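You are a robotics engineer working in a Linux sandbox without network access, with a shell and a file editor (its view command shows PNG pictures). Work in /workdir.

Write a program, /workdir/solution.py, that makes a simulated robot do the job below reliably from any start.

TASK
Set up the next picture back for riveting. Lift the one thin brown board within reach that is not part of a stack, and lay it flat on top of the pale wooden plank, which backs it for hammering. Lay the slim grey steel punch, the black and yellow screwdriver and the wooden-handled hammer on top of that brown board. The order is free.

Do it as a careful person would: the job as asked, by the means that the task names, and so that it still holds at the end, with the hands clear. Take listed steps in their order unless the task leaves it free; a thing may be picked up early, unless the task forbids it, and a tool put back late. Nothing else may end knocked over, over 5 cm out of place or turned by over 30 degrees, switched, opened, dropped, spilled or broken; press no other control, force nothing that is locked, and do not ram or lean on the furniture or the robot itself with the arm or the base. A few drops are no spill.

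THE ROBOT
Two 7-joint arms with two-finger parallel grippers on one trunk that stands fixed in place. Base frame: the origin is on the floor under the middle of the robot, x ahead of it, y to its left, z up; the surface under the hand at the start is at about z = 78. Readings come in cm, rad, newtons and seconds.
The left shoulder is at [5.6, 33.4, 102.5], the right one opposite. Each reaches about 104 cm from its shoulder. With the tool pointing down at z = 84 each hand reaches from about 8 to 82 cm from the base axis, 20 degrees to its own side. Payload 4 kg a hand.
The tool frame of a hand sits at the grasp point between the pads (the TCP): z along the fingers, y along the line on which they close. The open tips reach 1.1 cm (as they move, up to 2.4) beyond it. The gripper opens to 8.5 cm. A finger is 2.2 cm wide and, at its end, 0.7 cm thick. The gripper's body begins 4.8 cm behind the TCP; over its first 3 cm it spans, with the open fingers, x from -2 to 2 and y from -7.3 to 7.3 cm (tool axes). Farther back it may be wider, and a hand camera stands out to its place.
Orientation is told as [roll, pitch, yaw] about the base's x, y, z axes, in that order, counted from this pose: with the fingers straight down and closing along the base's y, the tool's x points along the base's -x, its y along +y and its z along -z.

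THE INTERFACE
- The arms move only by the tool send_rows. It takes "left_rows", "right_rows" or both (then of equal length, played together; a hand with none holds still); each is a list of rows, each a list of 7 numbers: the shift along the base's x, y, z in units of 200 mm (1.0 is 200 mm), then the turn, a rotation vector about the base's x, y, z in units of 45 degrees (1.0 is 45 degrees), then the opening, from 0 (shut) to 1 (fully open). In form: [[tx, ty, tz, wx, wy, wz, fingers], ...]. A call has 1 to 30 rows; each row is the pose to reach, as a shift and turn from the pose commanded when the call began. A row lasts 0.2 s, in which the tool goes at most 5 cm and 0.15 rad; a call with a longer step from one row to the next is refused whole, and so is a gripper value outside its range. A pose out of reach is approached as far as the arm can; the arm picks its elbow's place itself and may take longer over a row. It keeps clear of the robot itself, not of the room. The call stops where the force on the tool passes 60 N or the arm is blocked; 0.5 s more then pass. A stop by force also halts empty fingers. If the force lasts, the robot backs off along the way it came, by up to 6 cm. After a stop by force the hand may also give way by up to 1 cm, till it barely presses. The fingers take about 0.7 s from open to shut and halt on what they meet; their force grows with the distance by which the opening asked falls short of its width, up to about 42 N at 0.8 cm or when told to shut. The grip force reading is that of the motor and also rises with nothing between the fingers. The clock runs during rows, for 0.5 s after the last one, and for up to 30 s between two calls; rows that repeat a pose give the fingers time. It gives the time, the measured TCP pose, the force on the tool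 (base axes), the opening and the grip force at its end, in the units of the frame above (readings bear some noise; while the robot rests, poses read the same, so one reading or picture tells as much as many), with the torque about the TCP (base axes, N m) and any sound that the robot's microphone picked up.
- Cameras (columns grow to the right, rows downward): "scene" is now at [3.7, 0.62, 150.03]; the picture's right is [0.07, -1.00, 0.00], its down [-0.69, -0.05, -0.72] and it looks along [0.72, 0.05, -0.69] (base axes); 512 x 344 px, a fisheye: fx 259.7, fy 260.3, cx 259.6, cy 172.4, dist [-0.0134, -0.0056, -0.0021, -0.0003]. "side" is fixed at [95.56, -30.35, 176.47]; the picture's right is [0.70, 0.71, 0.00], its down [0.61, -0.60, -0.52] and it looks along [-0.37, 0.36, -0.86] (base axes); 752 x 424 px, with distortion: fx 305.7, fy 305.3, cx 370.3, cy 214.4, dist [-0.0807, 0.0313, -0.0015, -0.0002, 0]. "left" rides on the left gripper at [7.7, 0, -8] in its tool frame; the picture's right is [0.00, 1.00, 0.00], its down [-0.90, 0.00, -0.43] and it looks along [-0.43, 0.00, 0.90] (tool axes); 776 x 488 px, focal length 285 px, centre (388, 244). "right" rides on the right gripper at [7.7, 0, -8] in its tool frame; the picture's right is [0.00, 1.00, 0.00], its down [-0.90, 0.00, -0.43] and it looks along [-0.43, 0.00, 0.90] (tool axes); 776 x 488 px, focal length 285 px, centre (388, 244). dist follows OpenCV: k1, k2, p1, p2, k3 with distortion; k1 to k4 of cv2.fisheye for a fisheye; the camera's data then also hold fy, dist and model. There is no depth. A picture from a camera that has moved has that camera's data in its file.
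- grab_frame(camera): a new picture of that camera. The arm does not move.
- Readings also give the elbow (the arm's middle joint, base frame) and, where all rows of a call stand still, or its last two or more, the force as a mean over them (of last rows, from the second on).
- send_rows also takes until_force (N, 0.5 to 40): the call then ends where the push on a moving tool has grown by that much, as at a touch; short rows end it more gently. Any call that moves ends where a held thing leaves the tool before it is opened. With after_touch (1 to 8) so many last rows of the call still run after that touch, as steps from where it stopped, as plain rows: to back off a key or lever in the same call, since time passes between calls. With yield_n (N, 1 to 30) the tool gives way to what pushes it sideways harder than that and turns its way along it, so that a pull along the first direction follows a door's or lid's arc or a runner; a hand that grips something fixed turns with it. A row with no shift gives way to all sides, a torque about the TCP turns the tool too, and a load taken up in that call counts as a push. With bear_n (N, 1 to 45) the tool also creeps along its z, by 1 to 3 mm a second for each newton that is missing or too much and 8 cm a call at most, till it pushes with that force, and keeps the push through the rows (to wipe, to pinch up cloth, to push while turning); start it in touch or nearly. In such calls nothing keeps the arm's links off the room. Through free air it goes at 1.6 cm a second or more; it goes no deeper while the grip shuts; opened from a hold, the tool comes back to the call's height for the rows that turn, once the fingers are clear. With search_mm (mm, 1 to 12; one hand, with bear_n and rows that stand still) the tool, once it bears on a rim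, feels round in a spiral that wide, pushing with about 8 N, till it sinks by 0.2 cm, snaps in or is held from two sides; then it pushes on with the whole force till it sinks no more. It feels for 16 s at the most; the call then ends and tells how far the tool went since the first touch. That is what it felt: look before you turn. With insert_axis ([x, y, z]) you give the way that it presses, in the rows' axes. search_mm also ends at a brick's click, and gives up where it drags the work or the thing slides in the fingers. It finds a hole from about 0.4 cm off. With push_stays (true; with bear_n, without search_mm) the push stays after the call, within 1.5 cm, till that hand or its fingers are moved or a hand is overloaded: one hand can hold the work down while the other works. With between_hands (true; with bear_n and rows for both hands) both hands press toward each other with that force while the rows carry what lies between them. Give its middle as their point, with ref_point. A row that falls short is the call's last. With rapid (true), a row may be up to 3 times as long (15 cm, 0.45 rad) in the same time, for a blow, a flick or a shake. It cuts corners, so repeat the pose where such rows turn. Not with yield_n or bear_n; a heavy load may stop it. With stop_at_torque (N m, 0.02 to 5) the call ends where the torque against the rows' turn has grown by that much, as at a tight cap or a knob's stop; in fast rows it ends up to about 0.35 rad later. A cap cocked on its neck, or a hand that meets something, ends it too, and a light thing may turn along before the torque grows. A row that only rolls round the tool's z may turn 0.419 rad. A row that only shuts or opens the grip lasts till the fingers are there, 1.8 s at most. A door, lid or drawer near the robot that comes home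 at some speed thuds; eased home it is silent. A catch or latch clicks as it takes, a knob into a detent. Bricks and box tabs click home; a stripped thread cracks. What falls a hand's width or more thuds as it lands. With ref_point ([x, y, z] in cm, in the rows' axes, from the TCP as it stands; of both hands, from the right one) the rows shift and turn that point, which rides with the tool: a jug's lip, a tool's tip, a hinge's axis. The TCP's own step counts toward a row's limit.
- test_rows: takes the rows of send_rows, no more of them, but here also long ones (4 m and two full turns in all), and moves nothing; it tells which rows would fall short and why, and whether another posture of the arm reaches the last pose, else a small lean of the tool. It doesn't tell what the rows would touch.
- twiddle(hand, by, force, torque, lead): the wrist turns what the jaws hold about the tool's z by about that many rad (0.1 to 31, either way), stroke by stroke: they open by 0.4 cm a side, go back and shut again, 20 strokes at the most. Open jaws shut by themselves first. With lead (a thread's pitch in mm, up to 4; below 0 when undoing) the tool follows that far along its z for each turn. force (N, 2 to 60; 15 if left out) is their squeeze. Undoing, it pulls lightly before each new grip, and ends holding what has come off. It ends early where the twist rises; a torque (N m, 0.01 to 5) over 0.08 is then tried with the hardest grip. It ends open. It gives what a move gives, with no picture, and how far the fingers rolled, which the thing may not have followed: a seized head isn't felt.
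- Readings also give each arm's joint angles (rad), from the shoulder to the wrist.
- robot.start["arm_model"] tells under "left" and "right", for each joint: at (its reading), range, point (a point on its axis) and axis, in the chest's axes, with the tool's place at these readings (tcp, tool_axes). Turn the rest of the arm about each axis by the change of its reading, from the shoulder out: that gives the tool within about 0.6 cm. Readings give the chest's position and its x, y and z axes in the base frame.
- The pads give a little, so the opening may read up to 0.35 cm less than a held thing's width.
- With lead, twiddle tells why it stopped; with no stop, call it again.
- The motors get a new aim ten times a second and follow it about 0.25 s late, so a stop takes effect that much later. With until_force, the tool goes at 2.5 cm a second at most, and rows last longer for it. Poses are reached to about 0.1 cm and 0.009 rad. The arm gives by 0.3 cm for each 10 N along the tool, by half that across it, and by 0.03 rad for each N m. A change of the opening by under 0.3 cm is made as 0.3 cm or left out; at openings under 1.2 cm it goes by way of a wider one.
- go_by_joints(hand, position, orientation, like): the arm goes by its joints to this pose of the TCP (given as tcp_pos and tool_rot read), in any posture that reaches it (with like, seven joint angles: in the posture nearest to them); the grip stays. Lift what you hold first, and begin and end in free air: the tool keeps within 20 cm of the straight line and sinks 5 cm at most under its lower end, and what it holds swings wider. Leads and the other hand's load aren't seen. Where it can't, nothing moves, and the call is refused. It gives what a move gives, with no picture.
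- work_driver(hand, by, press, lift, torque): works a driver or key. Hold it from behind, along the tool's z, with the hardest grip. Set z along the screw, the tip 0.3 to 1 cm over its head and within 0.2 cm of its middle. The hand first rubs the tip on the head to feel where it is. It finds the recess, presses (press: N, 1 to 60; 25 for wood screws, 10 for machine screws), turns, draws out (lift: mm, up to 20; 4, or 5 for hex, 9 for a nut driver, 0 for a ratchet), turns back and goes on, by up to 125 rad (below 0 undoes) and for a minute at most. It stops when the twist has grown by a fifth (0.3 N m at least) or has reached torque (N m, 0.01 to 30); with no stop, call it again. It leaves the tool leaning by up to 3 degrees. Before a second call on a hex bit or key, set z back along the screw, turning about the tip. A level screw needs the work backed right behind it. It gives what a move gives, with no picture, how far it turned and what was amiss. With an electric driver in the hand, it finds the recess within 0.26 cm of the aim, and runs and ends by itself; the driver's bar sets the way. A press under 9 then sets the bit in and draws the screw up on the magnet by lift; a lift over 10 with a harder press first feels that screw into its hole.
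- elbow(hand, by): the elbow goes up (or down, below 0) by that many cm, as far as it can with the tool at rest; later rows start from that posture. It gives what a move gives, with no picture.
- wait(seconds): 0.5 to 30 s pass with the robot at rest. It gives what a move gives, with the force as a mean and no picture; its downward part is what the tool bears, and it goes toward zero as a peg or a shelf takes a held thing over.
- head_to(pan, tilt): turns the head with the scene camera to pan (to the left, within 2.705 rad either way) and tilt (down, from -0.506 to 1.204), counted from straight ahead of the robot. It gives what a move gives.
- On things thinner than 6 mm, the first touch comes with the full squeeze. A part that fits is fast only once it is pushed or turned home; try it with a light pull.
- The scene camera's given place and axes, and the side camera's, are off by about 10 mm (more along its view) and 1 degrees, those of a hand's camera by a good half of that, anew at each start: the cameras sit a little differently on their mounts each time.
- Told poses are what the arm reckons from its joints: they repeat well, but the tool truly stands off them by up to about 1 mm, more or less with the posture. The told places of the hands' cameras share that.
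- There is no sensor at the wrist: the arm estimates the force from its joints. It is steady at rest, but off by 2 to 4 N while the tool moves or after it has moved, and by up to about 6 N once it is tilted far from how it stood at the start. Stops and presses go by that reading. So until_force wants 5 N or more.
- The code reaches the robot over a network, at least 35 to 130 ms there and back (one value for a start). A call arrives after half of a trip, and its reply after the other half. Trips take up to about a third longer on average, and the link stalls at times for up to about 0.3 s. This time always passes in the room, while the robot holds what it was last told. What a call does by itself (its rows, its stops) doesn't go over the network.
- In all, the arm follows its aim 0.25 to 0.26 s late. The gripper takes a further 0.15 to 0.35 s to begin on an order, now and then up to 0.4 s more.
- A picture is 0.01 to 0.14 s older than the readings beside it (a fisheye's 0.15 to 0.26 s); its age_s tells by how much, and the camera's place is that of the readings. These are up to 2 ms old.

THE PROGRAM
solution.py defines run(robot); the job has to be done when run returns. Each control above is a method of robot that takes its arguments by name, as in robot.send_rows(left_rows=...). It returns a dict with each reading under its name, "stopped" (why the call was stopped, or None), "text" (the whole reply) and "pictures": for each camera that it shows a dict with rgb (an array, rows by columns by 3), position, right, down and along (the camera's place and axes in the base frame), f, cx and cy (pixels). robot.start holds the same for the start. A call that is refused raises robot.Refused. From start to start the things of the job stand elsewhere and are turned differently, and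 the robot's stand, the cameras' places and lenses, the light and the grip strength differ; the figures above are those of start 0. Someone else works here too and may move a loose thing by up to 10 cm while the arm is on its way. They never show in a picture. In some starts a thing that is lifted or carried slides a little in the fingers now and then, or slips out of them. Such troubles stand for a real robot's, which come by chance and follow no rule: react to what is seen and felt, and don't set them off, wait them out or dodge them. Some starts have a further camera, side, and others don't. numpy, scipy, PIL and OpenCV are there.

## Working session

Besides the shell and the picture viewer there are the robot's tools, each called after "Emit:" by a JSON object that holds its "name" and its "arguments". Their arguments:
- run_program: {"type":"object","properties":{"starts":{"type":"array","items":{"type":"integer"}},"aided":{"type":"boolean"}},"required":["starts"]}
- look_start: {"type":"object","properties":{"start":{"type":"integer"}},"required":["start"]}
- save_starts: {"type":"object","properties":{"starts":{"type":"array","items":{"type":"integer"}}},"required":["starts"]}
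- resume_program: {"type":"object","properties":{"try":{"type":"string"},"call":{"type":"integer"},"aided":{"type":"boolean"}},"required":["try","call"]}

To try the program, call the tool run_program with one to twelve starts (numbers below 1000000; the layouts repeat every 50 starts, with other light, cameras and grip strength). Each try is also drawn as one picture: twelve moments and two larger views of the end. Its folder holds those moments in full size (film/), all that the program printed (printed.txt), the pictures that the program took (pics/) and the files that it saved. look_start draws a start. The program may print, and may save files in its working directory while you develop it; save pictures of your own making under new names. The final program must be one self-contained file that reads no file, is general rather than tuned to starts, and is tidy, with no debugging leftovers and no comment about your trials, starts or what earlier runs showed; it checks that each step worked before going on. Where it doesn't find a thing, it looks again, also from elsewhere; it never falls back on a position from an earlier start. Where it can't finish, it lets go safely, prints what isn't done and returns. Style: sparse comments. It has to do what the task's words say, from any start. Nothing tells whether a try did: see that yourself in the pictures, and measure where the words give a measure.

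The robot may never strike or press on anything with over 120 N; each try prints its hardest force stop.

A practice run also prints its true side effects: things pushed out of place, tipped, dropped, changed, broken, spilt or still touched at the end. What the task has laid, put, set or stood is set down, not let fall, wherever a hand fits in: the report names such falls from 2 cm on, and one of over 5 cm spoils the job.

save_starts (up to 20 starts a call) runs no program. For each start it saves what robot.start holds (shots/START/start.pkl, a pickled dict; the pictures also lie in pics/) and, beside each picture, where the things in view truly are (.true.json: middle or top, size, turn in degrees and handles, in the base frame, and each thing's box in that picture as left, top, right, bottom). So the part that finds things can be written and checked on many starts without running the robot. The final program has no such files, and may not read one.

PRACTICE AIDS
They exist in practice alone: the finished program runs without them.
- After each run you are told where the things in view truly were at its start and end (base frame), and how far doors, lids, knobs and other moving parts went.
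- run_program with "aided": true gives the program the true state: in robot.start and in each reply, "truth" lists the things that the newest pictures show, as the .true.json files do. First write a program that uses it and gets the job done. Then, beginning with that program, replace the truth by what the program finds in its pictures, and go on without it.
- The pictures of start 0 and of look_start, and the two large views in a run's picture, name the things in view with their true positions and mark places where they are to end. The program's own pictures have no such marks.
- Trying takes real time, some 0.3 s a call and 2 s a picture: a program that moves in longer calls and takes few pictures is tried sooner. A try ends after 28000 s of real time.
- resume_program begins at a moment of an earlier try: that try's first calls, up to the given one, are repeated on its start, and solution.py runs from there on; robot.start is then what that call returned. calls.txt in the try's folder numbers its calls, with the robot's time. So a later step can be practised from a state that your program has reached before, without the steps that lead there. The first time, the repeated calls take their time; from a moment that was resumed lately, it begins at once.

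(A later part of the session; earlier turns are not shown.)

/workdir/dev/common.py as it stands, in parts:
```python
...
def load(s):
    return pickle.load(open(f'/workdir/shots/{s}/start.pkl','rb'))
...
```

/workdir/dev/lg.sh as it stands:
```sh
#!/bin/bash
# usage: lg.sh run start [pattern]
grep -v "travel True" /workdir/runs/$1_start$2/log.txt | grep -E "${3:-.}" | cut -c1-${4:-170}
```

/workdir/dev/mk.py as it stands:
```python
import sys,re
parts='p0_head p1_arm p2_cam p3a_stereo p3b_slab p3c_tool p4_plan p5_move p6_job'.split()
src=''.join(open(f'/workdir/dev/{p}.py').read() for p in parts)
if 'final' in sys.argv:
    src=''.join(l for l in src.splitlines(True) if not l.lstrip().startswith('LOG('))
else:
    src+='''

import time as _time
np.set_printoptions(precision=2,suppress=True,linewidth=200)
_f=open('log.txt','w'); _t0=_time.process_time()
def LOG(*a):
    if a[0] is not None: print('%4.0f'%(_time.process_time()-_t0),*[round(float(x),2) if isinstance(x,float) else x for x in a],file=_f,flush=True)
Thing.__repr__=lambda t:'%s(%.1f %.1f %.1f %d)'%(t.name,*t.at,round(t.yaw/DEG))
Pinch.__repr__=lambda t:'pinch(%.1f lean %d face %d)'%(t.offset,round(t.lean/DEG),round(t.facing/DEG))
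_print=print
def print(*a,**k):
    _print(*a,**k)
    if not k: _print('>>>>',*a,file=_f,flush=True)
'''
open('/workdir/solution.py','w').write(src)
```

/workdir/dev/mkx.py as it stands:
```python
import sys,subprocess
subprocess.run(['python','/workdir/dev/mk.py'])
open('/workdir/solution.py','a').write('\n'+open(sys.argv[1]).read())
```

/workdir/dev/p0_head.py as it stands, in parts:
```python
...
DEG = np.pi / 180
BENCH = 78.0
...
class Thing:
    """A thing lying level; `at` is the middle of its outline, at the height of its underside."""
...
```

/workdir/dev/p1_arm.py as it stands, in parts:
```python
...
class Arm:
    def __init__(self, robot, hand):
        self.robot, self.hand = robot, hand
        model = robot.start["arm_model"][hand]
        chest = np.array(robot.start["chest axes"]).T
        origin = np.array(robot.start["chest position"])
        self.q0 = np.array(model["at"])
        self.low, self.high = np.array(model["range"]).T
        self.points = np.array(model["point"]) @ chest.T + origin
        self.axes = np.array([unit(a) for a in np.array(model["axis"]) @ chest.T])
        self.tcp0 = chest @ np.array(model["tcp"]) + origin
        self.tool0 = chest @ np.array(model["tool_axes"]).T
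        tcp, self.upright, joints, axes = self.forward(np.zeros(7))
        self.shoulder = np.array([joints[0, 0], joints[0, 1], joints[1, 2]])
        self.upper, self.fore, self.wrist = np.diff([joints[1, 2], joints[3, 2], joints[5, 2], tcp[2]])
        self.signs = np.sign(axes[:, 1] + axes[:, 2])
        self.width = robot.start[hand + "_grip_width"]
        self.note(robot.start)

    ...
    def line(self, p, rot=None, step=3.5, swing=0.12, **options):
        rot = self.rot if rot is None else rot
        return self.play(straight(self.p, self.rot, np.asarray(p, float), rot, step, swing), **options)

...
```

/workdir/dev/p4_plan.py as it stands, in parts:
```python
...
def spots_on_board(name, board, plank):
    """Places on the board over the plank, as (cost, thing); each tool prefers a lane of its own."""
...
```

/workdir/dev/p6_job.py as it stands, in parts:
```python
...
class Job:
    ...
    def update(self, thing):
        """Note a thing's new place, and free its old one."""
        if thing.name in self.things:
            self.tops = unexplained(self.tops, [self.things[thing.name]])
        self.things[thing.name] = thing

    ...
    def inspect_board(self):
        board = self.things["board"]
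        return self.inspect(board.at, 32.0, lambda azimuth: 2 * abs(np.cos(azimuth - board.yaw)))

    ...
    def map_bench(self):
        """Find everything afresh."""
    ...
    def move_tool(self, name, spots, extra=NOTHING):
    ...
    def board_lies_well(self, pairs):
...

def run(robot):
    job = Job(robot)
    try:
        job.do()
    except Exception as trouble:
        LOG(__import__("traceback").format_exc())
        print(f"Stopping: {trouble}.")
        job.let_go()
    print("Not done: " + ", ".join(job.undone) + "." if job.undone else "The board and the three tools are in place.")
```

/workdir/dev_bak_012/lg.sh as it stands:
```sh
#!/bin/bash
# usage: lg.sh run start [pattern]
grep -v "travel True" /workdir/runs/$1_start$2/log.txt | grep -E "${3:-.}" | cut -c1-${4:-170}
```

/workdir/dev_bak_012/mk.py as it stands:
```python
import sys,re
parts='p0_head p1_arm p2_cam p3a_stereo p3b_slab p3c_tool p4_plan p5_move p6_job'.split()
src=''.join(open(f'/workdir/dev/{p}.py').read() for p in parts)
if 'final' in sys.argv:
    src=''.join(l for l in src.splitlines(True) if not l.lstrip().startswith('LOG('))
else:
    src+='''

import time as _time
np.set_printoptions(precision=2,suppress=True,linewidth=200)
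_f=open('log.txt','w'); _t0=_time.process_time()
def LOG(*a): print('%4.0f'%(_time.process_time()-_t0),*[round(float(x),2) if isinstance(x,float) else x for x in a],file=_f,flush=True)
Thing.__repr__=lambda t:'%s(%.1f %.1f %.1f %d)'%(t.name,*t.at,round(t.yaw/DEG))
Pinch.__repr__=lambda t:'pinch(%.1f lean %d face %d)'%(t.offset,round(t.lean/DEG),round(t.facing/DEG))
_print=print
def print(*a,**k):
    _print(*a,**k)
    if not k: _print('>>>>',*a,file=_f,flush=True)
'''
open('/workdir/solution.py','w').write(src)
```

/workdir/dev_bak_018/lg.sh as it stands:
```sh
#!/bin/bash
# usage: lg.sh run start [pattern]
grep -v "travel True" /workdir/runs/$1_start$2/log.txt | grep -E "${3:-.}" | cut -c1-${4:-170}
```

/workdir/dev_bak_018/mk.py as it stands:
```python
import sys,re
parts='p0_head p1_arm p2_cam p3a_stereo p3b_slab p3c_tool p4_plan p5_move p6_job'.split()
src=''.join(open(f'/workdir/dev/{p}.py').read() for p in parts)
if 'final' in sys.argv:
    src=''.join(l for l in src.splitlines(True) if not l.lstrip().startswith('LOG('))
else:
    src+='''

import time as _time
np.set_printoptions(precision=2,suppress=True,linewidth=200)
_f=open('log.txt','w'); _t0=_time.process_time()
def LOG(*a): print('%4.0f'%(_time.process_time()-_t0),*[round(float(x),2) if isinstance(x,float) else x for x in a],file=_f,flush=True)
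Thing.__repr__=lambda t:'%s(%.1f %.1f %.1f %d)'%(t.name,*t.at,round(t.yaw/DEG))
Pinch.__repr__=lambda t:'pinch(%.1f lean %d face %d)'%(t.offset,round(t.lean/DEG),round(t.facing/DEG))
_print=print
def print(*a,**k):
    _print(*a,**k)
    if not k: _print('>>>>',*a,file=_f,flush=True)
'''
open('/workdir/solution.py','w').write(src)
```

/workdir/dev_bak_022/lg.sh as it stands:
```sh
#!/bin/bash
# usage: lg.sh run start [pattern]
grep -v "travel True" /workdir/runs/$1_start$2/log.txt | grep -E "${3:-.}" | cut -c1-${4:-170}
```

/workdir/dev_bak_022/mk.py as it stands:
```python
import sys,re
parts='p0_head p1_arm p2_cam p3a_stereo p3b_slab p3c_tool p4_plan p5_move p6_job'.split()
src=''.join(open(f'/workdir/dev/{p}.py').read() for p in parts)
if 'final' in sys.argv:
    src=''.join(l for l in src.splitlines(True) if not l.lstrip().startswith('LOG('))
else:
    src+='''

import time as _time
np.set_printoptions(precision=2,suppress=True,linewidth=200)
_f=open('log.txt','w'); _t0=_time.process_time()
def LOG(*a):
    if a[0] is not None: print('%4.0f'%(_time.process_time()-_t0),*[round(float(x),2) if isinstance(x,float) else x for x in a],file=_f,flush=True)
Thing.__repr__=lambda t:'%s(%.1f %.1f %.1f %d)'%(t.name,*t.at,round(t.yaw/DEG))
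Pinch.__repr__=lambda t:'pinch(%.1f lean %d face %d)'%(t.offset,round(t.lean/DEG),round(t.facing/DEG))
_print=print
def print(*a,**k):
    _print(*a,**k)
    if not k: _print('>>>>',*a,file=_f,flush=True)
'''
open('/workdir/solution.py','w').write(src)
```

```bash
cd /workdir/dev; python - <<'E'
import pickle
st=pickle.load(open('/workdir/shots/12/start.pkl','rb'))
keep={k:st[k] for k in ('arm_model','chest position','chest axes')}
open('x2.py','w').write('KEEP='+repr(keep)+'''
def run(robot):
    robot.start.update(KEEP)
    job=Job(robot)
    job.arm.line(np.r_[job.arm.p[:2], BENCH + 30])
    job.things["plank"]=Thing("plank",np.array([39.1,19.3,78.]),91*DEG)
    job.undone.remove("board"); job.things["board"]=Thing("board",np.array([39.2,19.9,79.2]),90*DEG)
    job.map_bench()
    print(job.things, job.board_lies_well(job.inspect_board()))
    job.move_tool("screwdriver", lambda _: spots_on_board("screwdriver", job.things["board"], job.things["plank"]))
''')
E
python mkx.py x2.py
```

```text
(no output)
```

Emit:
{"name": "resume_program", "arguments": {"try": "034_start112", "call": 115}}

```text
start 112: the program ran to its end; ended at 386 s after 135 calls; force stops 0; side effects: none; picture: runs/040_start112/film.png
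truly, at the start (base frame, cm): work board middle [72.0, 23.0, 87.4], turned -90.0 degrees; scrap plank middle [39.1, 19.3, 78.6], turned -89.0 degrees; nail punch middle [65.7, -10.0, 78.5], turned 16.0 degrees; screwdriver middle [91.1, -18.7, 78.9], turned 65.0 degrees; hammer middle [71.6, -19.6, 79.2], turned -173.0 degrees; hand cleaner tub middle [72.0, 23.0, 82.5], turned -90.0 degrees; picture hanger middle [71.3, 0.7, 78.1], turned -150.0 degrees; ink pad middle [64.0, 59.0, 78.8], turned -90.0 degrees
truly, at the end (base frame, cm): work board middle [38.9, 19.6, 79.3], turned -89.0 degrees; scrap plank middle [39.1, 19.3, 78.6], turned -89.0 degrees; nail punch middle [65.7, -10.0, 78.5], turned 16.0 degrees; screwdriver middle [45.3, 19.3, 80.3], turned 90.0 degrees; hammer middle [71.6, -19.6, 79.2], turned -173.0 degrees; lid middle [72.0, 23.0, 86.8], turned -90.0 degrees; hand cleaner tub middle [72.0, 23.0, 82.5], turned -90.0 degrees; picture hanger middle [71.3, 0.7, 78.1], turned -150.0 degrees; picture hanger ring middle [72.1, -0.7, 78.1], turned to -2.9 degrees (shut 0.0, open 100.0); paint brush middle [39.0, 80.0, 78.8], turned -82.0 degrees
truly, parts that move: picture hanger ring turns from 0 (shut) to 100 (open) degrees: -2.9 at the start, -2.9 to -2.9 on the way, -2.9 at the end; picture hanger ring turns from 0 (shut) to 100 (open) degrees: 26.6 at the start, 26.6 to 26.6 on the way, 26.6 at the end; picture hanger ring turns from 0 (shut) to 100 (open) degrees: 5.9 at the start, 5.9 to 6 on the way, 6 at the end; picture hanger ring turns from 0 (shut) to 100 (open) degrees: 29.6 at the start, 29.5 to 29.6 on the way, 29.5 at the end; picture hanger ring turns from 0 (shut) to 100 (open) degrees: -6.6 at the start, -6.6 to -6.6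 on the way, -6.6 at the end; picture hanger ring turns from 0 (shut) to 100 (open) degrees: -2.9 at the start, -2.9 to -2.9 on the way, -2.9 at the end; picture hanger ring turns from 0 (shut) to 100 (open) degrees: 26.5 at the start, 26.4 to 26.5 on the way, 26.4 at the end; picture hanger ring turns from 0 (shut) to 100 (open) degrees: 19 at the start, 19 to 19 on the way, 19 at the end
{'plank': plank(39.1 19.3 78.0 91), 'board': board(38.9 19.6 79.2 91), 'hammer': hammer(71.7 -19.2 78.0 186), 'screwdriver': screwdriver(95.6 -24.3 78.0 44), 'punch': punch(65.7 -9.9 78.0 16)} True
Trying again: the fingers did not close on the screwdriver.
Trying again: the screwdriver did not come along.
```

```bash
cd /workdir; ./dev/lg.sh 040 112 "plan |low|^ *[0-9]+ at |holds|rise|touch|down|sightings scr" 200; ls runs/040_start112/pics | grep -v json | tail -16 | tr '\n' ' '
```

```text
  33 sightings screwdriver [(0.68, [95.6, -24.3, 78.0], 44), (0.49, [78.5, -13.1, 78.0], 50), (0.47, [67.4, -25.4, 78.0], 321)]
  56 sightings screwdriver [(0.72, [95.6, -24.3, 78.0], 42), (0.5, [95.1, -35.0, 78.0], 4), (0.46, [95.0, -36.0, 78.0], 10)]
  56 plan screwdriver(95.6 -24.3 78.0 42) (pinch(5.0 lean 52 face 0), -24, 7.0, screwdriver(44.9 19.4 79.5 91))
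  56 low 0.27 0.12
  56 touch [ 98.31 -21.22  79.81] [-1.1 -0.6  2.2] stopped in row 13 (right hand): the force on the tool changed by as much as was asked; the commanded pose now lies on the row's line, as far along as
  56 rise 0.08
  56 holds 0.5 0.0 [ 0.4 -0.9  4.5] [0.17 0.43 0.31]
  56 at [ 98.33 -21.27  80.45] 0.0 None
  58 sightings screwdriver [(0.66, [95.6, -24.3, 78.0], 40), (0.5, [95.1, -34.9, 78.0], 3), (0.49, [76.9, -24.0, 78.0], 312)]
  59 plan screwdriver(95.6 -24.3 78.0 40) (pinch(5.0 lean 52 face 0), -24, 8.54, screwdriver(44.9 19.4 79.5 91))
  59 low 0.27 0.56
  59 touch [ 98.41 -21.39  79.49] [-0.2  0.4  4.6] stopped in row 12 (right hand): the force on the tool changed by as much as was asked; the commanded pose now lies on the row's line, as far along as
  59 rise 0.1
  59 holds 0.5 0.48 [ 0.  -0.3  0. ] [0.13 0.2  0.16]
  59 at [ 98.39 -21.33  82.42] 0.0 stopped in row 3 (right hand): the held thing left the tool; the commanded pose is now the measured one
  62 sightings screwdriver [(0.77, [94.7, -23.0, 78.0], 21), (0.62, [83.1, -29.2, 78.0], 216), (0.55, [83.2, -30.1, 78.0], 222)]
  64 sightings screwdriver [(0.78, [94.7, -23.0, 78.0], 21), (0.64, [82.9, -29.4, 78.0], 216), (0.63, [82.9, -29.1, 78.0], 214)]
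  64 plan screwdriver(94.7 -23.0 78.0 21) (pinch(-5.0 lean 35 face 0), -12, np.float64(4.3), screwdriver(44.9 19.4 79.5 91))
  64 low 0.6 0.36
  64 touch [ 89.36 -24.97  80.38] [-1.4  0.2  3. ] stopped in row 13 (right hand): the force on the tool changed by as much as was asked; the commanded pose now lies on the row's line, as far along as
  64 rise 0.07
  64 holds 1.7 1.67 [-1.3  0.3  2. ] [-0.04  0.18  0.09]
  64 holds 1.7 1.67 [-0.1  1.1 -0.4] [0.02 0.08 0.  ]
  64 holds 1.7 1.67 [0.3 0.8 2.3] [-0.01  0.42  0.19]
  64 touch [44.96 13.57 82.35] [ 1.5 -0.6  2.5] None
  64 down 0.14 None
  64 holds 1.7 1.67 [ 1.5 -0.6  2.5] [-0.01  0.19  0.2 ]
196_right.png 200_right.png 203_right.png 207_right.png 210_right.png 213_right.png 216_right.png 223_right.png 234_right.png 237_right.png 242_right.png 253_right.png 257_right.png 260_right.png 263_right.png 267_right.png 
```

```bash
cd /workdir/dev; python mk.py final; python lint.py; cp ../solution.py final_041.py; diff final_034.py final_041.py
```

```text
1576 lines; long: []
unused attrs set()
blank-line faults []
100c100,101
< SLABS = {"board": (45.0, 22.2, 0.3), "plank": (30.0, 20.0, 1.2)}
---
> BOARD_THICKNESS = 0.3
> SLABS = {"board": (45.0, 22.2, BOARD_THICKNESS), "plank": (30.0, 20.0, 1.2)}
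107,108c108
<     grips: tuple        # where along it the fingers may close, best first
<     thickness: float
---
>     grips: tuple        # where along it the fingers may close, best first; the light half is a last resort
117c117
<         grips=(-6.5, -5.0, -3.5), thickness=2.0, axis_height=1.15, lane=4.8),
---
>         grips=(-6.5, -5.0, -3.5), axis_height=1.15, lane=4.8),
121c121
<         grips=(-5.0, -6.2, -7.4), thickness=1.7, axis_height=0.85, lane=-6.0),
---
>         grips=(-5.0, -6.2, -7.4, 2.0, 5.0), axis_height=0.85, lane=-6.0),
124c124
<         grips=(-0.8,), thickness=0.9, axis_height=0.45, lane=-1.8),
---
>         grips=(-0.8,), axis_height=0.45, lane=-1.8),
875a876,880
>     @property
>     def thickness(self):
>         balls = TOOLS[self.name].balls
>         return round(2 * balls[np.argmin(np.abs(balls[:, 0] - self.offset)), 3], 1)
> 
880c885
<         tip = tip_depth(tool.thickness)
---
>         tip = tip_depth(self.thickness)
910c915
<                     + 0.3 * tool.grips.index(offset))
---
>                     + 0.3 * tool.grips.index(offset) + 5 * (offset > 0))
914c919
<             for width in (tool.thickness + 1.6, tool.thickness + 2.6, tool.thickness + 3.8, 7.0, FULL_OPEN):
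---
>             for width in (pinch.thickness + 1.6, pinch.thickness + 2.6, pinch.thickness + 3.8, 7.0, FULL_OPEN):
932c937
<             cost += crowding(room.gap(along(poses, hand_spheres(TOOLS[spot.name].thickness + 1.4))), 0.5, 1.5)
---
>             cost += crowding(room.gap(along(poses, hand_spheres(pinch.thickness + 1.4))), 0.5, 1.5)
958c963
<         at = board.at + board.axes @ [middle + u, tool.lane + v, SLABS["board"][2]]
---
>         at = board.at + board.axes @ [middle + u, tool.lane + v, BOARD_THICKNESS]
1119,1120c1124
< def holds(arm, name):
<     thickness = TOOLS[name].thickness if name in TOOLS else SLABS[name][2]
---
> def holds(arm, thickness):
1127c1131
<     shorter = (tip_depth(TOOLS[thing.name].thickness) - tip_depth(arm.width)) * np.cos(pinch.lean)
---
>     shorter = (tip_depth(pinch.thickness) - tip_depth(arm.width)) * np.cos(pinch.lean)
1135c1139
<     need(holds(arm, thing.name), f"the fingers did not close on the {thing.name}")
---
>     need(holds(arm, pinch.thickness), f"the fingers did not close on the {thing.name}")
1139,1140c1143,1144
< def lift(arm, room, name, load):
<     """Raise a grasped tool; a stretched arm is too weak for that unless it also draws in."""
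---
> def lift(arm, room, pinch, load):
>     """Raise a grasped tool; a stretched arm is too weak for the hammer unless it also draws in."""
1142c1146,1147
<     inward = unit((arm.shoulder - start) * [1, 1, 0]) * np.clip((0.8 - arm.q[3]) / 0.4, 0, 1)
---
>     inward = (arm.shoulder - start) * [1, 1, 0]
>     inward = unit(inward) * np.clip((np.linalg.norm(inward) - 80) / 10, 0, 1) * (pinch.name == "hammer")
1147c1152
<         need(not arm.stopped and holds(arm, name), f"the {name} did not come along")
---
>         need(not arm.stopped and holds(arm, pinch.thickness), f"the {pinch.name} did not come along")
1154c1159
<     lift(arm, room, spot.name, load)
---
>     lift(arm, room, pinch, load)
1158,1159c1163,1164
<     need(holds(arm, spot.name), f"the {spot.name} left the fingers")
<     arm.grip(TOOLS[spot.name].thickness + 1.4)
---
>     need(holds(arm, pinch.thickness), f"the {spot.name} left the fingers")
>     arm.grip(pinch.thickness + 1.4)
1375c1380
<         need(score > (0.25 if again else 0.38), f"the {name} is no longer between the fingers")
---
>         need(score > (0.23 if again or pinch.offset > 0 else 0.38), f"the {name} is no longer between the fingers")
1448c1453
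<         need(holds(arm, "board"), "the fingers did not close on the board")
---
>         need(holds(arm, BOARD_THICKNESS), "the fingers did not close on the board")
1455c1460
<         need(arrived and holds(self.arm, "board"), "the board did not come along")
---
>         need(arrived and holds(self.arm, BOARD_THICKNESS), "the board did not come along")
1478c1483
<              and holds(arm, "board"), "the board did not get down")
---
>              and holds(arm, BOARD_THICKNESS), "the board did not get down")
1487c1492
<         if arm.width == 0 and holds(arm, "board"):
---
>         if arm.width == 0 and holds(arm, BOARD_THICKNESS):
```

Emit:
{"name": "run_program", "arguments": {"starts": [136,137,138,139,169,162,184,190,192,150,175,174]}}

```text
start 136: the program ran to its end; ended at 275 s after 171 calls; force stops 0; side effects: none; picture: runs/041_start136/film.png
truly, at the start (base frame, cm): work board middle [72.0, 23.0, 87.4], turned -90.0 degrees; scrap plank middle [47.1, 31.3, 78.6], turned -101.0 degrees; nail punch middle [58.2, -39.8, 78.5], turned 177.0 degrees; screwdriver middle [94.4, 2.9, 78.9], turned 21.0 degrees; hammer middle [76.0, -16.1, 79.2], turned -158.0 degrees; hand cleaner tub middle [72.0, 23.0, 82.5], turned -90.0 degrees; picture hanger middle [71.3, 0.7, 78.1], turned -150.0 degrees
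truly, at the end (base frame, cm): work board middle [46.7, 29.4, 79.3], turned -100.0 degrees; scrap plank middle [47.1, 31.3, 78.6], turned -101.0 degrees; nail punch middle [47.7, 25.1, 80.0], turned -101.0 degrees; screwdriver middle [53.0, 30.4, 80.4], turned 79.0 degrees; hammer middle [42.1, 30.3, 80.7], turned -101.0 degrees; lid middle [72.0, 23.0, 86.8], turned -90.0 degrees; hand cleaner tub middle [72.0, 23.0, 82.5], turned -90.0 degrees; paint brush middle [39.0, 80.0, 78.8], turned -82.0 degrees; picture hanger middle [71.3, 0.7, 78.1], turned -150.0 degrees; picture hanger ring middle [72.1, -0.7, 78.1], turned to -2.9 degrees (shut 0.0, open 100.0)
truly, parts that move: picture hanger ring turns from 0 (shut) to 100 (open) degrees: -2.9 at the start, -2.9 to -2.9 on the way, -2.9 at the end; picture hanger ring turns from 0 (shut) to 100 (open) degrees: 26.7 at the start, 26.7 to 26.7 on the way, 26.7 at the end; picture hanger ring turns from 0 (shut) to 100 (open) degrees: -6.9 at the start, -6.9 to -6.9 on the way, -6.9 at the end; picture hanger ring turns from 0 (shut) to 100 (open) degrees: 5.9 at the start, 5.9 to 5.9 on the way, 5.9 at the end; picture hanger ring turns from 0 (shut) to 100 (open) degrees: 29.5 at the start, 29.5 to 29.5 on the way, 29.5 at the end; picture hanger ring turns from 0 (shut) to 100 (open) degrees: -2.9 at the start, -2.9 to -2.9 on the way, -2.9 at the end; picture hanger ring turns from 0 (shut) to 100 (open) degrees: 26.6 at the start, 26.6 to 26.6 on the way, 26.6 at the end; picture hanger ring turns from 0 (shut) to 100 (open) degrees: 18.8 at the start, 18.8 to 18.8 on the way, 18.8 at the end
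The board and the three tools are in place.

start 137: the program ran to its end; ended at 324 s after 183 calls; force stops 0; side effects: none; picture: runs/041_start137/film.png
truly, at the start (base frame, cm): work board middle [72.0, 23.0, 87.4], turned -90.0 degrees; scrap plank middle [43.5, 37.5, 78.6], turned -179.0 degrees; nail punch middle [42.3, -7.4, 78.5], turned -37.0 degrees; screwdriver middle [101.1, -13.1, 78.9], turned 54.0 degrees; hammer middle [58.5, -36.0, 79.2], turned -95.0 degrees; hand cleaner tub middle [72.0, 23.0, 82.5], turned -90.0 degrees; ink pad middle [64.0, 59.0, 78.8], turned -90.0 degrees; tile shard middle [79.1, 50.3, 77.5], turned -90.0 degrees
truly, at the end (base frame, cm): work board middle [43.5, 37.5, 79.3], turned -83.0 degrees; scrap plank middle [43.5, 37.5, 78.6], turned -179.0 degrees; nail punch middle [46.0, 33.4, 80.0], turned 98.0 degrees; screwdriver middle [49.4, 38.3, 80.4], turned 99.0 degrees; hammer middle [38.7, 36.9, 80.7], turned 97.0 degrees; lid middle [72.0, 23.0, 86.8], turned -90.0 degrees; hand cleaner tub middle [72.0, 23.0, 82.5], turned -90.0 degrees; ink pad middle [64.0, 59.0, 78.8], turned -90.0 degrees; paint brush middle [39.0, 80.0, 78.8], turned -82.0 degrees; mortar crumb middle [80.0, 33.5, 77.5], turned -90.0 degrees
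truly, parts that move: picture hanger ring turns from 0 (shut) to 100 (open) degrees: -2.9 at the start, -2.9 to -2.9 on the way, -2.9 at the end; picture hanger ring turns from 0 (shut) to 100 (open) degrees: 26.7 at the start, 26.7 to 26.7 on the way, 26.7 at the end; picture hanger ring turns from 0 (shut) to 100 (open) degrees: -6.9 at the start, -6.9 to -6.9 on the way, -6.9 at the end; picture hanger ring turns from 0 (shut) to 100 (open) degrees: 29.5 at the start, 29.5 to 29.5 on the way, 29.5 at the end; picture hanger ring turns from 0 (shut) to 100 (open) degrees: 5.9 at the start, 5.9 to 5.9 on the way, 5.9 at the end; picture hanger ring turns from 0 (shut) to 100 (open) degrees: -2.9 at the start, -2.9 to -2.9 on the way, -2.9 at the end; picture hanger ring turns from 0 (shut) to 100 (open) degrees: 26.6 at the start, 26.6 to 26.6 on the way, 26.6 at the end; picture hanger ring turns from 0 (shut) to 100 (open) degrees: 18.8 at the start, 18.8 to 18.8 on the way, 18.8 at the end
The board and the three tools are in place.

start 138: the program ran to its end; ended at 306 s after 194 calls; force stops 0; side effects: none; picture: runs/041_start138/film.png
truly, at the start (base frame, cm): work board middle [72.0, 23.0, 87.4], turned -90.0 degrees; scrap plank middle [46.0, 30.6, 78.6], turned -127.0 degrees; nail punch middle [33.8, -14.1, 78.5], turned 89.0 degrees; screwdriver middle [85.0, -5.9, 78.9], turned 89.0 degrees; hammer middle [63.3, -15.8, 79.2], turned 85.0 degrees; hand cleaner tub middle [72.0, 23.0, 82.5], turned -90.0 degrees; picture hanger middle [71.3, 0.7, 78.1], turned -150.0 degrees
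truly, at the end (base frame, cm): work board middle [46.1, 30.6, 79.3], turned -77.0 degrees; scrap plank middle [46.0, 30.6, 78.6], turned -127.0 degrees; nail punch middle [48.3, 28.9, 80.0], turned -77.0 degrees; screwdriver middle [51.6, 34.2, 80.3], turned 103.0 degrees; hammer middle [41.1, 29.6, 80.7], turned 103.0 degrees; lid middle [72.0, 23.0, 86.8], turned -90.0 degrees; hand cleaner tub middle [72.0, 23.0, 82.5], turned -90.0 degrees; paint brush middle [39.0, 80.0, 78.8], turned -82.0 degrees; picture hanger middle [71.3, 0.7, 78.1], turned -150.0 degrees
truly, parts that move: picture hanger ring turns from 0 (shut) to 100 (open) degrees: -2.9 at the start, -2.9 to -2.9 on the way, -2.9 at the end; picture hanger ring turns from 0 (shut) to 100 (open) degrees: 26.7 at the start, 26.7 to 26.7 on the way, 26.7 at the end; picture hanger ring turns from 0 (shut) to 100 (open) degrees: -6.9 at the start, -6.9 to -6.9 on the way, -6.9 at the end; picture hanger ring turns from 0 (shut) to 100 (open) degrees: 29.5 at the start, 29.5 to 29.5 on the way, 29.5 at the end; picture hanger ring turns from 0 (shut) to 100 (open) degrees: 5.9 at the start, 5.9 to 5.9 on the way, 5.9 at the end; picture hanger ring turns from 0 (shut) to 100 (open) degrees: -2.9 at the start, -2.9 to -2.9 on the way, -2.9 at the end; picture hanger ring turns from 0 (shut) to 100 (open) degrees: 26.6 at the start, 26.6 to 26.6 on the way, 26.6 at the end
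Trying again: the hammer is no longer between the fingers.
The board and the three tools are in place.

start 139: the program ran to its end; ended at 308 s after 181 calls; force stops 0; side effects: none; picture: runs/041_start139/film.png
truly, at the start (base frame, cm): work board middle [72.0, 23.0, 87.4], turned -90.0 degrees; scrap plank middle [36.6, 43.0, 78.6], turned -91.0 degrees; nail punch middle [40.0, -44.2, 78.5], turned -94.0 degrees; screwdriver middle [99.1, -2.9, 78.9], turned 87.0 degrees; hammer middle [62.8, -11.0, 79.2], turned 97.0 degrees; hand cleaner tub middle [72.0, 23.0, 82.5], turned -90.0 degrees; picture hanger middle [71.3, 0.7, 78.1], turned -150.0 degrees
truly, at the end (base frame, cm): work board middle [36.6, 43.0, 79.3], turned -92.0 degrees; scrap plank middle [36.6, 43.0, 78.6], turned -91.0 degrees; nail punch middle [38.2, 39.2, 80.0], turned 89.0 degrees; screwdriver middle [42.8, 42.9, 80.3], turned 88.0 degrees; hammer middle [31.7, 41.4, 80.7], turned 88.0 degrees; lid middle [72.0, 23.0, 86.8], turned -90.0 degrees; paint brush middle [39.0, 80.0, 78.8], turned -82.0 degrees; hand cleaner tub middle [72.0, 23.0, 82.5], turned -90.0 degrees
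truly, parts that move: picture hanger ring turns from 0 (shut) to 100 (open) degrees: -2.9 at the start, -2.9 to -2.9 on the way, -2.9 at the end; picture hanger ring turns from 0 (shut) to 100 (open) degrees: 26.7 at the start, 26.7 to 26.7 on the way, 26.7 at the end; picture hanger ring turns from 0 (shut) to 100 (open) degrees: -6.9 at the start, -6.9 to -6.9 on the way, -6.9 at the end; picture hanger ring turns from 0 (shut) to 100 (open) degrees: 29.5 at the start, 29.5 to 29.5 on the way, 29.5 at the end; picture hanger ring turns from 0 (shut) to 100 (open) degrees: 5.9 at the start, 5.9 to 5.9 on the way, 5.9 at the end; picture hanger ring turns from 0 (shut) to 100 (open) degrees: -2.9 at the start, -2.9 to -2.9 on the way, -2.9 at the end; picture hanger ring turns from 0 (shut) to 100 (open) degrees: 26.6 at the start, 26.6 to 26.6 on the way, 26.6 at the end
The board and the three tools are in place.

start 169: the program ran to its end; ended at 288 s after 185 calls; force stops 0; side effects: none; picture: runs/041_start169/film.png
truly, at the start (base frame, cm): work board middle [72.0, 23.0, 87.4], turned -90.0 degrees; scrap plank middle [41.1, 33.9, 78.6], turned 162.0 degrees; nail punch middle [36.4, -10.2, 78.5], turned 35.0 degrees; screwdriver middle [97.0, -21.4, 78.9], turned 40.0 degrees; hammer middle [85.8, 3.3, 79.2], turned 83.0 degrees; hand cleaner tub middle [72.0, 23.0, 82.5], turned -90.0 degrees; picture hanger middle [71.3, 0.7, 78.1], turned -150.0 degrees; ink pad middle [64.0, 59.0, 78.8], turned -90.0 degrees; mortar crumb middle [83.7, 30.9, 77.6], turned -90.0 degrees
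truly, at the end (base frame, cm): work board middle [40.7, 34.1, 79.3], turned -58.0 degrees; scrap plank middle [41.1, 33.9, 78.6], turned 162.0 degrees; nail punch middle [45.8, 29.9, 80.0], turned -60.0 degrees; screwdriver middle [48.6, 33.7, 80.3], turned 122.0 degrees; hammer middle [35.9, 33.0, 80.7], turned 121.0 degrees; hand cleaner tub middle [72.0, 23.0, 82.5], turned -90.0 degrees; paint brush middle [39.0, 80.0, 78.8], turned -82.0 degrees
truly, parts that move: picture hanger ring turns from 0 (shut) to 100 (open) degrees: -2.9 at the start, -2.9 to -2.9 on the way, -2.9 at the end; picture hanger ring turns from 0 (shut) to 100 (open) degrees: 26.7 at the start, 26.7 to 26.7 on the way, 26.7 at the end; picture hanger ring turns from 0 (shut) to 100 (open) degrees: 29.5 at the start, 29.5 to 29.6 on the way, 29.6 at the end; picture hanger ring turns from 0 (shut) to 100 (open) degrees: 5.9 at the start, 5.9 to 5.9 on the way, 5.9 at the end; picture hanger ring turns from 0 (shut) to 100 (open) degrees: -2.9 at the start, -2.9 to -2.9 on the way, -2.9 at the end; picture hanger ring turns from 0 (shut) to 100 (open) degrees: 26.6 at the start, 26.6 to 26.6 on the way, 26.6 at the end; picture hanger ring turns from 0 (shut) to 100 (open) degrees: 18.8 at the start, 18.8 to 18.8 on the way, 18.8 at the end; picture hanger ring turns from 0 (shut) to 100 (open) degrees: -6.9 at the start, -6.9 to -6.9 on the way, -6.9 at the end
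The board and the three tools are in place.

start 162: the program ran to its end; ended at 279 s after 177 calls; force stops 0; side effects: none; picture: runs/041_start162/film.png
truly, at the start (base frame, cm): work board middle [72.0, 23.0, 87.4], turned -90.0 degrees; scrap plank middle [39.1, 19.3, 78.6], turned -89.0 degrees; nail punch middle [65.7, -10.0, 78.5], turned 16.0 degrees; screwdriver middle [91.1, -18.7, 78.9], turned 65.0 degrees; hammer middle [71.6, -19.6, 79.2], turned -173.0 degrees; hand cleaner tub middle [72.0, 23.0, 82.5], turned -90.0 degrees; ink pad middle [64.0, 59.0, 78.8], turned -90.0 degrees; picture hanger middle [71.3, 0.7, 78.1], turned -150.0 degrees
truly, at the end (base frame, cm): work board middle [39.1, 19.2, 79.3], turned -90.0 degrees; scrap plank middle [39.1, 19.3, 78.6], turned -89.0 degrees; nail punch middle [41.0, 19.3, 80.0], turned 90.0 degrees; screwdriver middle [45.3, 19.3, 80.3], turned 91.0 degrees; hammer middle [34.4, 19.1, 80.7], turned -90.0 degrees; paint brush middle [39.0, 80.0, 78.8], turned -82.0 degrees; hand cleaner tub middle [72.0, 23.0, 82.5], turned -90.0 degrees
truly, parts that move: picture hanger ring turns from 0 (shut) to 100 (open) degrees: -2.9 at the start, -2.9 to -2.9 on the way, -2.9 at the end; picture hanger ring turns from 0 (shut) to 100 (open) degrees: 26.7 at the start, 26.6 to 26.7 on the way, 26.6 at the end; picture hanger ring turns from 0 (shut) to 100 (open) degrees: -6.9 at the start, -6.9 to -6.6 on the way, -6.6 at the end; picture hanger ring turns from 0 (shut) to 100 (open) degrees: 5.9 at the start, 5.9 to 5.9 on the way, 5.9 at the end; picture hanger ring turns from 0 (shut) to 100 (open) degrees: 29.5 at the start, 29.5 to 29.6 on the way, 29.6 at the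 end; picture hanger ring turns from 0 (shut) to 100 (open) degrees: -2.9 at the start, -2.9 to -2.9 on the way, -2.9 at the end; picture hanger ring turns from 0 (shut) to 100 (open) degrees: 26.6 at the start, 26.6 to 26.6 on the way, 26.6 at the end; picture hanger ring turns from 0 (shut) to 100 (open) degrees: 18.8 at the start, 18.8 to 18.8 on the way, 18.8 at the end
The board and the three tools are in place.

start 184: the program ran to its end; ended at 387 s after 237 calls; force stops 0; side effects: none; picture: runs/041_start184/film.png
truly, at the start (base frame, cm): work board middle [72.0, 23.0, 87.4], turned -90.0 degrees; scrap plank middle [44.1, 25.3, 78.6], turned -93.0 degrees; nail punch middle [32.6, -24.5, 78.5], turned 103.0 degrees; screwdriver middle [98.3, -12.8, 78.9], turned -54.0 degrees; hammer middle [82.6, -7.8, 79.2], turned -71.0 degrees; hand cleaner tub middle [72.0, 23.0, 82.5], turned -90.0 degrees; picture hanger middle [71.3, 0.7, 78.1], turned -150.0 degrees; ink pad middle [64.0, 59.0, 78.8], turned -90.0 degrees
truly, at the end (base frame, cm): work board middle [44.2, 25.5, 79.3], turned -93.0 degrees; scrap plank middle [44.1, 25.3, 78.6], turned -93.0 degrees; nail punch middle [46.0, 25.1, 80.0], turned -93.0 degrees; screwdriver middle [50.0, 25.0, 80.3], turned 87.0 degrees; hammer middle [39.6, 25.5, 80.7], turned -92.0 degrees; hand cleaner tub middle [72.0, 23.0, 82.5], turned -90.0 degrees; paint brush middle [39.0, 80.0, 78.8], turned -82.0 degrees
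truly, parts that move: picture hanger ring turns from 0 (shut) to 100 (open) degrees: -2.9 at the start, -2.9 to 29.5 on the way, -2.9 at the end; picture hanger ring turns from 0 (shut) to 100 (open) degrees: 26.7 at the start, 26.7 to 26.7 on the way, 26.7 at the end; picture hanger ring turns from 0 (shut) to 100 (open) degrees: -6.9 at the start, -6.9 to -6.9 on the way, -6.9 at the end; picture hanger ring turns from 0 (shut) to 100 (open) degrees: 29.5 at the start, 29.5 to 29.5 on the way, 29.5 at the end; picture hanger ring turns from 0 (shut) to 100 (open) degrees: 5.9 at the start, 5.9 to 5.9 on the way, 5.9 at the end; picture hanger ring turns from 0 (shut) to 100 (open) degrees: -2.9 at the start, -2.9 to -2.9 on the way, -2.9 at the end; picture hanger ring turns from 0 (shut) to 100 (open) degrees: 26.6 at the start, 26.6 to 26.6 on the way, 26.6 at the end; picture hanger ring turns from 0 (shut) to 100 (open) degrees: 10.4 at the start, 10.4 to 10.4 on the way, 10.4 at the end
Trying again: the move was cut short.
Trying again: the screwdriver did not come along.
The board and the three tools are in place.

start 190: the program ran to its end; ended at 349 s after 214 calls; force stops 0; side effects: none; picture: runs/041_start190/film.png
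truly, at the start (base frame, cm): work board middle [72.0, 23.0, 87.4], turned -90.0 degrees; scrap plank middle [44.3, 28.4, 78.6], turned 63.0 degrees; nail punch middle [47.9, -19.1, 78.5], turned -75.0 degrees; screwdriver middle [59.2, -6.2, 78.9], turned 161.0 degrees; hammer middle [98.7, 0.9, 79.2], turned -39.0 degrees; hand cleaner tub middle [72.0, 23.0, 82.5], turned -90.0 degrees
truly, at the end (base frame, cm): work board middle [44.3, 28.3, 79.3], turned -94.0 degrees; scrap plank middle [44.3, 28.4, 78.6], turned 63.0 degrees; nail punch middle [46.1, 28.6, 80.0], turned 86.0 degrees; screwdriver middle [49.8, 26.0, 80.3], turned -94.0 degrees; hammer middle [39.4, 29.1, 80.7], turned 85.0 degrees; hand cleaner tub middle [72.0, 23.0, 82.5], turned -90.0 degrees; paint brush middle [39.0, 80.0, 78.8], turned -82.0 degrees
truly, parts that move: picture hanger ring turns from 0 (shut) to 100 (open) degrees: -2.9 at the start, -2.9 to 29.5 on the way, -2.9 at the end; picture hanger ring turns from 0 (shut) to 100 (open) degrees: 26.7 at the start, 26.7 to 26.7 on the way, 26.7 at the end; picture hanger ring turns from 0 (shut) to 100 (open) degrees: -6.9 at the start, -6.9 to -6.9 on the way, -6.9 at the end; picture hanger ring turns from 0 (shut) to 100 (open) degrees: 29.5 at the start, 29.5 to 29.5 on the way, 29.5 at the end; picture hanger ring turns from 0 (shut) to 100 (open) degrees: 5.9 at the start, 5.9 to 5.9 on the way, 5.9 at the end; picture hanger ring turns from 0 (shut) to 100 (open) degrees: -2.9 at the start, -2.9 to -2.9 on the way, -2.9 at the end; picture hanger ring turns from 0 (shut) to 100 (open) degrees: 26.6 at the start, 26.6 to 26.6 on the way, 26.6 at the end
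Trying again: the fingers did not close on the hammer.
Trying again: the hammer is no longer between the fingers.
The board and the three tools are in place.

start 192: the program ran to its end; ended at 329 s after 199 calls; force stops 0; side effects: none; picture: runs/041_start192/film.png
truly, at the start (base frame, cm): work board middle [77.0, 23.0, 87.4], turned -90.0 degrees; scrap plank middle [62.3, 41.1, 78.6], turned 178.0 degrees; nail punch middle [43.3, -30.4, 78.5], turned 134.0 degrees; screwdriver middle [89.4, 4.1, 78.9], turned 90.0 degrees; hammer middle [65.2, -10.7, 79.2], turned 175.0 degrees; hand cleaner tub middle [77.0, 23.0, 82.5], turned -90.0 degrees
truly, at the end (base frame, cm): work board middle [51.7, 38.7, 79.3], turned -77.0 degrees; scrap plank middle [62.3, 41.1, 78.6], turned 178.0 degrees; nail punch middle [54.8, 33.1, 80.0], turned -76.0 degrees; screwdriver middle [57.6, 40.2, 80.3], turned 104.0 degrees; hammer middle [49.1, 29.8, 80.7], turned -92.0 degrees; lid middle [77.0, 23.0, 86.8], turned -90.0 degrees; hand cleaner tub middle [77.0, 23.0, 82.5], turned -90.0 degrees; ink pad middle [69.0, 59.0, 78.8], turned -90.0 degrees; paint brush middle [44.0, 80.0, 78.8], turned -82.0 degrees
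truly, parts that move: picture hanger ring turns from 0 (shut) to 100 (open) degrees: -2.9 at the start, -2.9 to -2.9 on the way, -2.9 at the end; picture hanger ring turns from 0 (shut) to 100 (open) degrees: -2.9 at the start, -2.9 to -2.9 on the way, -2.9 at the end; picture hanger ring turns from 0 (shut) to 100 (open) degrees: 26.7 at the start, 26.7 to 26.7 on the way, 26.7 at the end; picture hanger ring turns from 0 (shut) to 100 (open) degrees: 5.9 at the start, 5.9 to 5.9 on the way, 5.9 at the end; picture hanger ring turns from 0 (shut) to 100 (open) degrees: 29.5 at the start, 29.5 to 29.5 on the way, 29.5 at the end; picture hanger ring turns from 0 (shut) to 100 (open) degrees: 10.4 at the start, 10.4 to 10.4 on the way, 10.4 at the end
Trying again: the hammer is no longer between the fingers.
The board and the three tools are in place.

start 150: the program ran to its end; ended at 340 s after 208 calls; force stops 0; side effects: none; picture: runs/041_start150/film.png
truly, at the start (base frame, cm): work board middle [72.0, 23.0, 87.4], turned -90.0 degrees; scrap plank middle [45.1, 11.8, 78.6], turned -9.0 degrees; nail punch middle [36.6, -4.6, 78.5], turned -24.0 degrees; screwdriver middle [96.5, -6.9, 78.9], turned 71.0 degrees; hammer middle [57.2, -15.7, 79.2], turned 109.0 degrees; hand cleaner tub middle [72.0, 23.0, 82.5], turned -90.0 degrees; ink pad middle [64.0, 59.0, 78.8], turned -90.0 degrees; mortar crumb middle [83.7, 30.9, 77.6], turned -90.0 degrees
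truly, at the end (base frame, cm): work board middle [45.0, 11.8, 79.3], turned -52.0 degrees; scrap plank middle [45.1, 11.8, 78.6], turned -9.0 degrees; nail punch middle [46.5, 13.0, 80.0], turned 128.0 degrees; screwdriver middle [44.8, 21.8, 80.4], turned 128.0 degrees; hammer middle [41.2, 9.0, 80.7], turned -52.0 degrees; picture hanger middle [71.3, 0.7, 78.1], turned -150.0 degrees; lid middle [72.0, 23.0, 86.8], turned -90.0 degrees; picture hanger ring middle [72.1, -0.7, 78.1], turned to -2.9 degrees (shut 0.0, open 100.0); hand cleaner tub middle [72.0, 23.0, 82.5], turned -90.0 degrees; paint brush middle [39.0, 80.0, 78.8], turned -82.0 degrees
truly, parts that move: picture hanger ring turns from 0 (shut) to 100 (open) degrees: -2.9 at the start, -2.9 to -2.9 on the way, -2.9 at the end; picture hanger ring turns from 0 (shut) to 100 (open) degrees: 26.7 at the start, 26.7 to 26.7 on the way, 26.7 at the end; picture hanger ring turns from 0 (shut) to 100 (open) degrees: -6.9 at the start, -6.9 to -6.9 on the way, -6.9 at the end; picture hanger ring turns from 0 (shut) to 100 (open) degrees: 29.5 at the start, 29.5 to 29.5 on the way, 29.5 at the end; picture hanger ring turns from 0 (shut) to 100 (open) degrees: 5.9 at the start, 5.9 to 5.9 on the way, 5.9 at the end; picture hanger ring turns from 0 (shut) to 100 (open) degrees: -2.9 at the start, -2.9 to -2.9 on the way, -2.9 at the end; picture hanger ring turns from 0 (shut) to 100 (open) degrees: 26.6 at the start, 26.6 to 26.6 on the way, 26.6 at the end
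The board and the three tools are in place.

start 175: the program ran to its end; ended at 320 s after 201 calls; force stops 0; side effects: none; picture: runs/041_start175/film.png
truly, at the start (base frame, cm): work board middle [72.0, 23.0, 87.4], turned -90.0 degrees; scrap plank middle [41.9, 22.6, 78.6], turned -94.0 degrees; nail punch middle [42.1, -23.2, 78.5], turned 49.0 degrees; screwdriver middle [102.6, -2.4, 78.9], turned 35.0 degrees; hammer middle [50.2, -0.9, 79.2], turned 171.0 degrees; picture hanger ring middle [72.1, -0.7, 78.1], turned to -2.9 degrees (shut 0.0, open 100.0); hand cleaner tub middle [72.0, 23.0, 82.5], turned -90.0 degrees
truly, at the end (base frame, cm): work board middle [42.0, 22.6, 79.3], turned -94.0 degrees; scrap plank middle [41.9, 22.6, 78.6], turned -94.0 degrees; nail punch middle [43.7, 22.4, 80.0], turned 86.0 degrees; screwdriver middle [47.9, 22.2, 80.4], turned 86.0 degrees; hammer middle [37.0, 23.0, 80.7], turned 85.0 degrees; paint brush middle [39.0, 80.0, 78.8], turned -82.0 degrees; hand cleaner tub middle [72.0, 23.0, 82.5], turned -90.0 degrees
truly, parts that move: picture hanger ring turns from 0 (shut) to 100 (open) degrees: -2.9 at the start, -2.9 to 29.5 on the way, 29.5 at the end; picture hanger ring turns from 0 (shut) to 100 (open) degrees: 26.7 at the start, 26.7 to 26.7 on the way, 26.7 at the end; picture hanger ring turns from 0 (shut) to 100 (open) degrees: -6.9 at the start, -6.9 to -6.9 on the way, -6.9 at the end; picture hanger ring turns from 0 (shut) to 100 (open) degrees: 29.5 at the start, 29.5 to 29.5 on the way, 29.5 at the end; picture hanger ring turns from 0 (shut) to 100 (open) degrees: 5.9 at the start, 5.9 to 5.9 on the way, 5.9 at the end; picture hanger ring turns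 from 0 (shut) to 100 (open) degrees: -2.9 at the start, -2.9 to -2.9 on the way, -2.9 at the end; picture hanger ring turns from 0 (shut) to 100 (open) degrees: 26.6 at the start, 26.6 to 26.6 on the way, 26.6 at the end
The board and the three tools are in place.

start 174: the program ran to its end; ended at 323 s after 199 calls; force stops 0; side effects: none; picture: runs/041_start174/film.png
truly, at the start (base frame, cm): work board middle [67.0, 23.0, 87.4], turned -90.0 degrees; scrap plank middle [35.0, 37.6, 78.6], turned -65.0 degrees; nail punch middle [46.1, -18.9, 78.5], turned -97.0 degrees; screwdriver middle [86.3, -21.2, 78.9], turned 141.0 degrees; hammer middle [76.3, -0.1, 79.2], turned -88.0 degrees; hand cleaner tub middle [67.0, 23.0, 82.5], turned -90.0 degrees; picture hanger middle [66.3, 0.7, 78.1], turned -150.0 degrees; ink pad middle [59.0, 59.0, 78.8], turned -90.0 degrees
truly, at the end (base frame, cm): work board middle [34.8, 37.6, 79.3], turned -70.0 degrees; scrap plank middle [35.0, 37.6, 78.6], turned -65.0 degrees; nail punch middle [37.1, 36.4, 80.0], turned 110.0 degrees; screwdriver middle [40.5, 39.4, 80.4], turned -71.0 degrees; hammer middle [30.4, 36.1, 80.7], turned -70.0 degrees; lid middle [67.0, 23.0, 86.8], turned -90.0 degrees; paint brush middle [34.0, 80.0, 78.8], turned -82.0 degrees; hand cleaner tub middle [67.0, 23.0, 82.5], turned -90.0 degrees; ink pad middle [59.0, 59.0, 78.8], turned -90.0 degrees; glue bottle middle [34.0, 96.0, 86.7], turned -80.0 degrees
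truly, parts that move: picture hanger ring turns from 0 (shut) to 100 (open) degrees: -2.9 at the start, -2.9 to -2.9 on the way, -2.9 at the end; picture hanger ring turns from 0 (shut) to 100 (open) degrees: 26.7 at the start, 26.6 to 26.7 on the way, 26.6 at the end; picture hanger ring turns from 0 (shut) to 100 (open) degrees: -6.9 at the start, -6.9 to -6.6 on the way, -6.6 at the end; picture hanger ring turns from 0 (shut) to 100 (open) degrees: 29.5 at the start, 29.5 to 29.6 on the way, 29.6 at the end; picture hanger ring turns from 0 (shut) to 100 (open) degrees: 5.9 at the start, 5.9 to 5.9 on the way, 5.9 at the end; picture hanger ring turns from 0 (shut) to 100 (open) degrees: -2.9 at the start, -2.9 to -2.9 on the way, -2.9 at the end; picture hanger ring turns from 0 (shut) to 100 (open) degrees: 26.6 at the start, 26.6 to 26.6 on the way, 26.6 at the end; picture hanger ring turns from 0 (shut) to 100 (open) degrees: 18.8 at the start, 18.8 to 18.8 on the way, 18.8 at the end
The board and the three tools are in place.
```

```bash
cd /workdir; python - <<'E'
import cv2,numpy as np
S=[136,137,138,139,169,162,184,190,192,150,175,174]; T=[]
for s in S:
    im=cv2.imread(f'runs/041_start{s}/film.png')[600:,642:]
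    im=cv2.resize(im,(400,250),interpolation=cv2.INTER_AREA); cv2.putText(im,str(s),(5,240),0,0.7,(0,255,255),2); T.append(im)
cv2.imwrite('dev/a.png',np.vstack([np.hstack(T[i:i+4]) for i in (0,4,8)]))
E
cmp solution.py dev/final_041.py && echo same; grep -nE "LOG|open\(|truth|pickle|import " solution.py; grep -n "#" solution.py | grep -v -- "-----" | cut -c1-150; grep -niE "trial|start [0-9]|layout|debug" solution.py
```

```text
same
5:import functools
6:import itertools
7:from dataclasses import dataclass, replace
9:import cv2
10:import numpy as np
11:from scipy import ndimage
12:from scipy.optimize import least_squares
13:from scipy.spatial import cKDTree
14:from scipy.spatial.transform import Rotation
26:SURVEYED = 56.0     # how far to either side the bench is mapped well
27:LOW = 3.5           # the height up to which a raised spot may be part of a tool
28:SURE = 0.6          # the score from which a sighting of a tool is believed
108:    grips: tuple        # where along it the fingers may close, best first; the light half is a last resort
110:    lane: float         # its place across the board
490:    # An edge tells its height only where it crosses the step.
646:# Each cue says that a feature is stronger in the first box than in the second, on either side of the tool.
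647:# A box is (from, to) along the tool and (from, to) across it.
1171:# Where the hand stands to survey the bench: (position, azimuth and lean in degrees).
```

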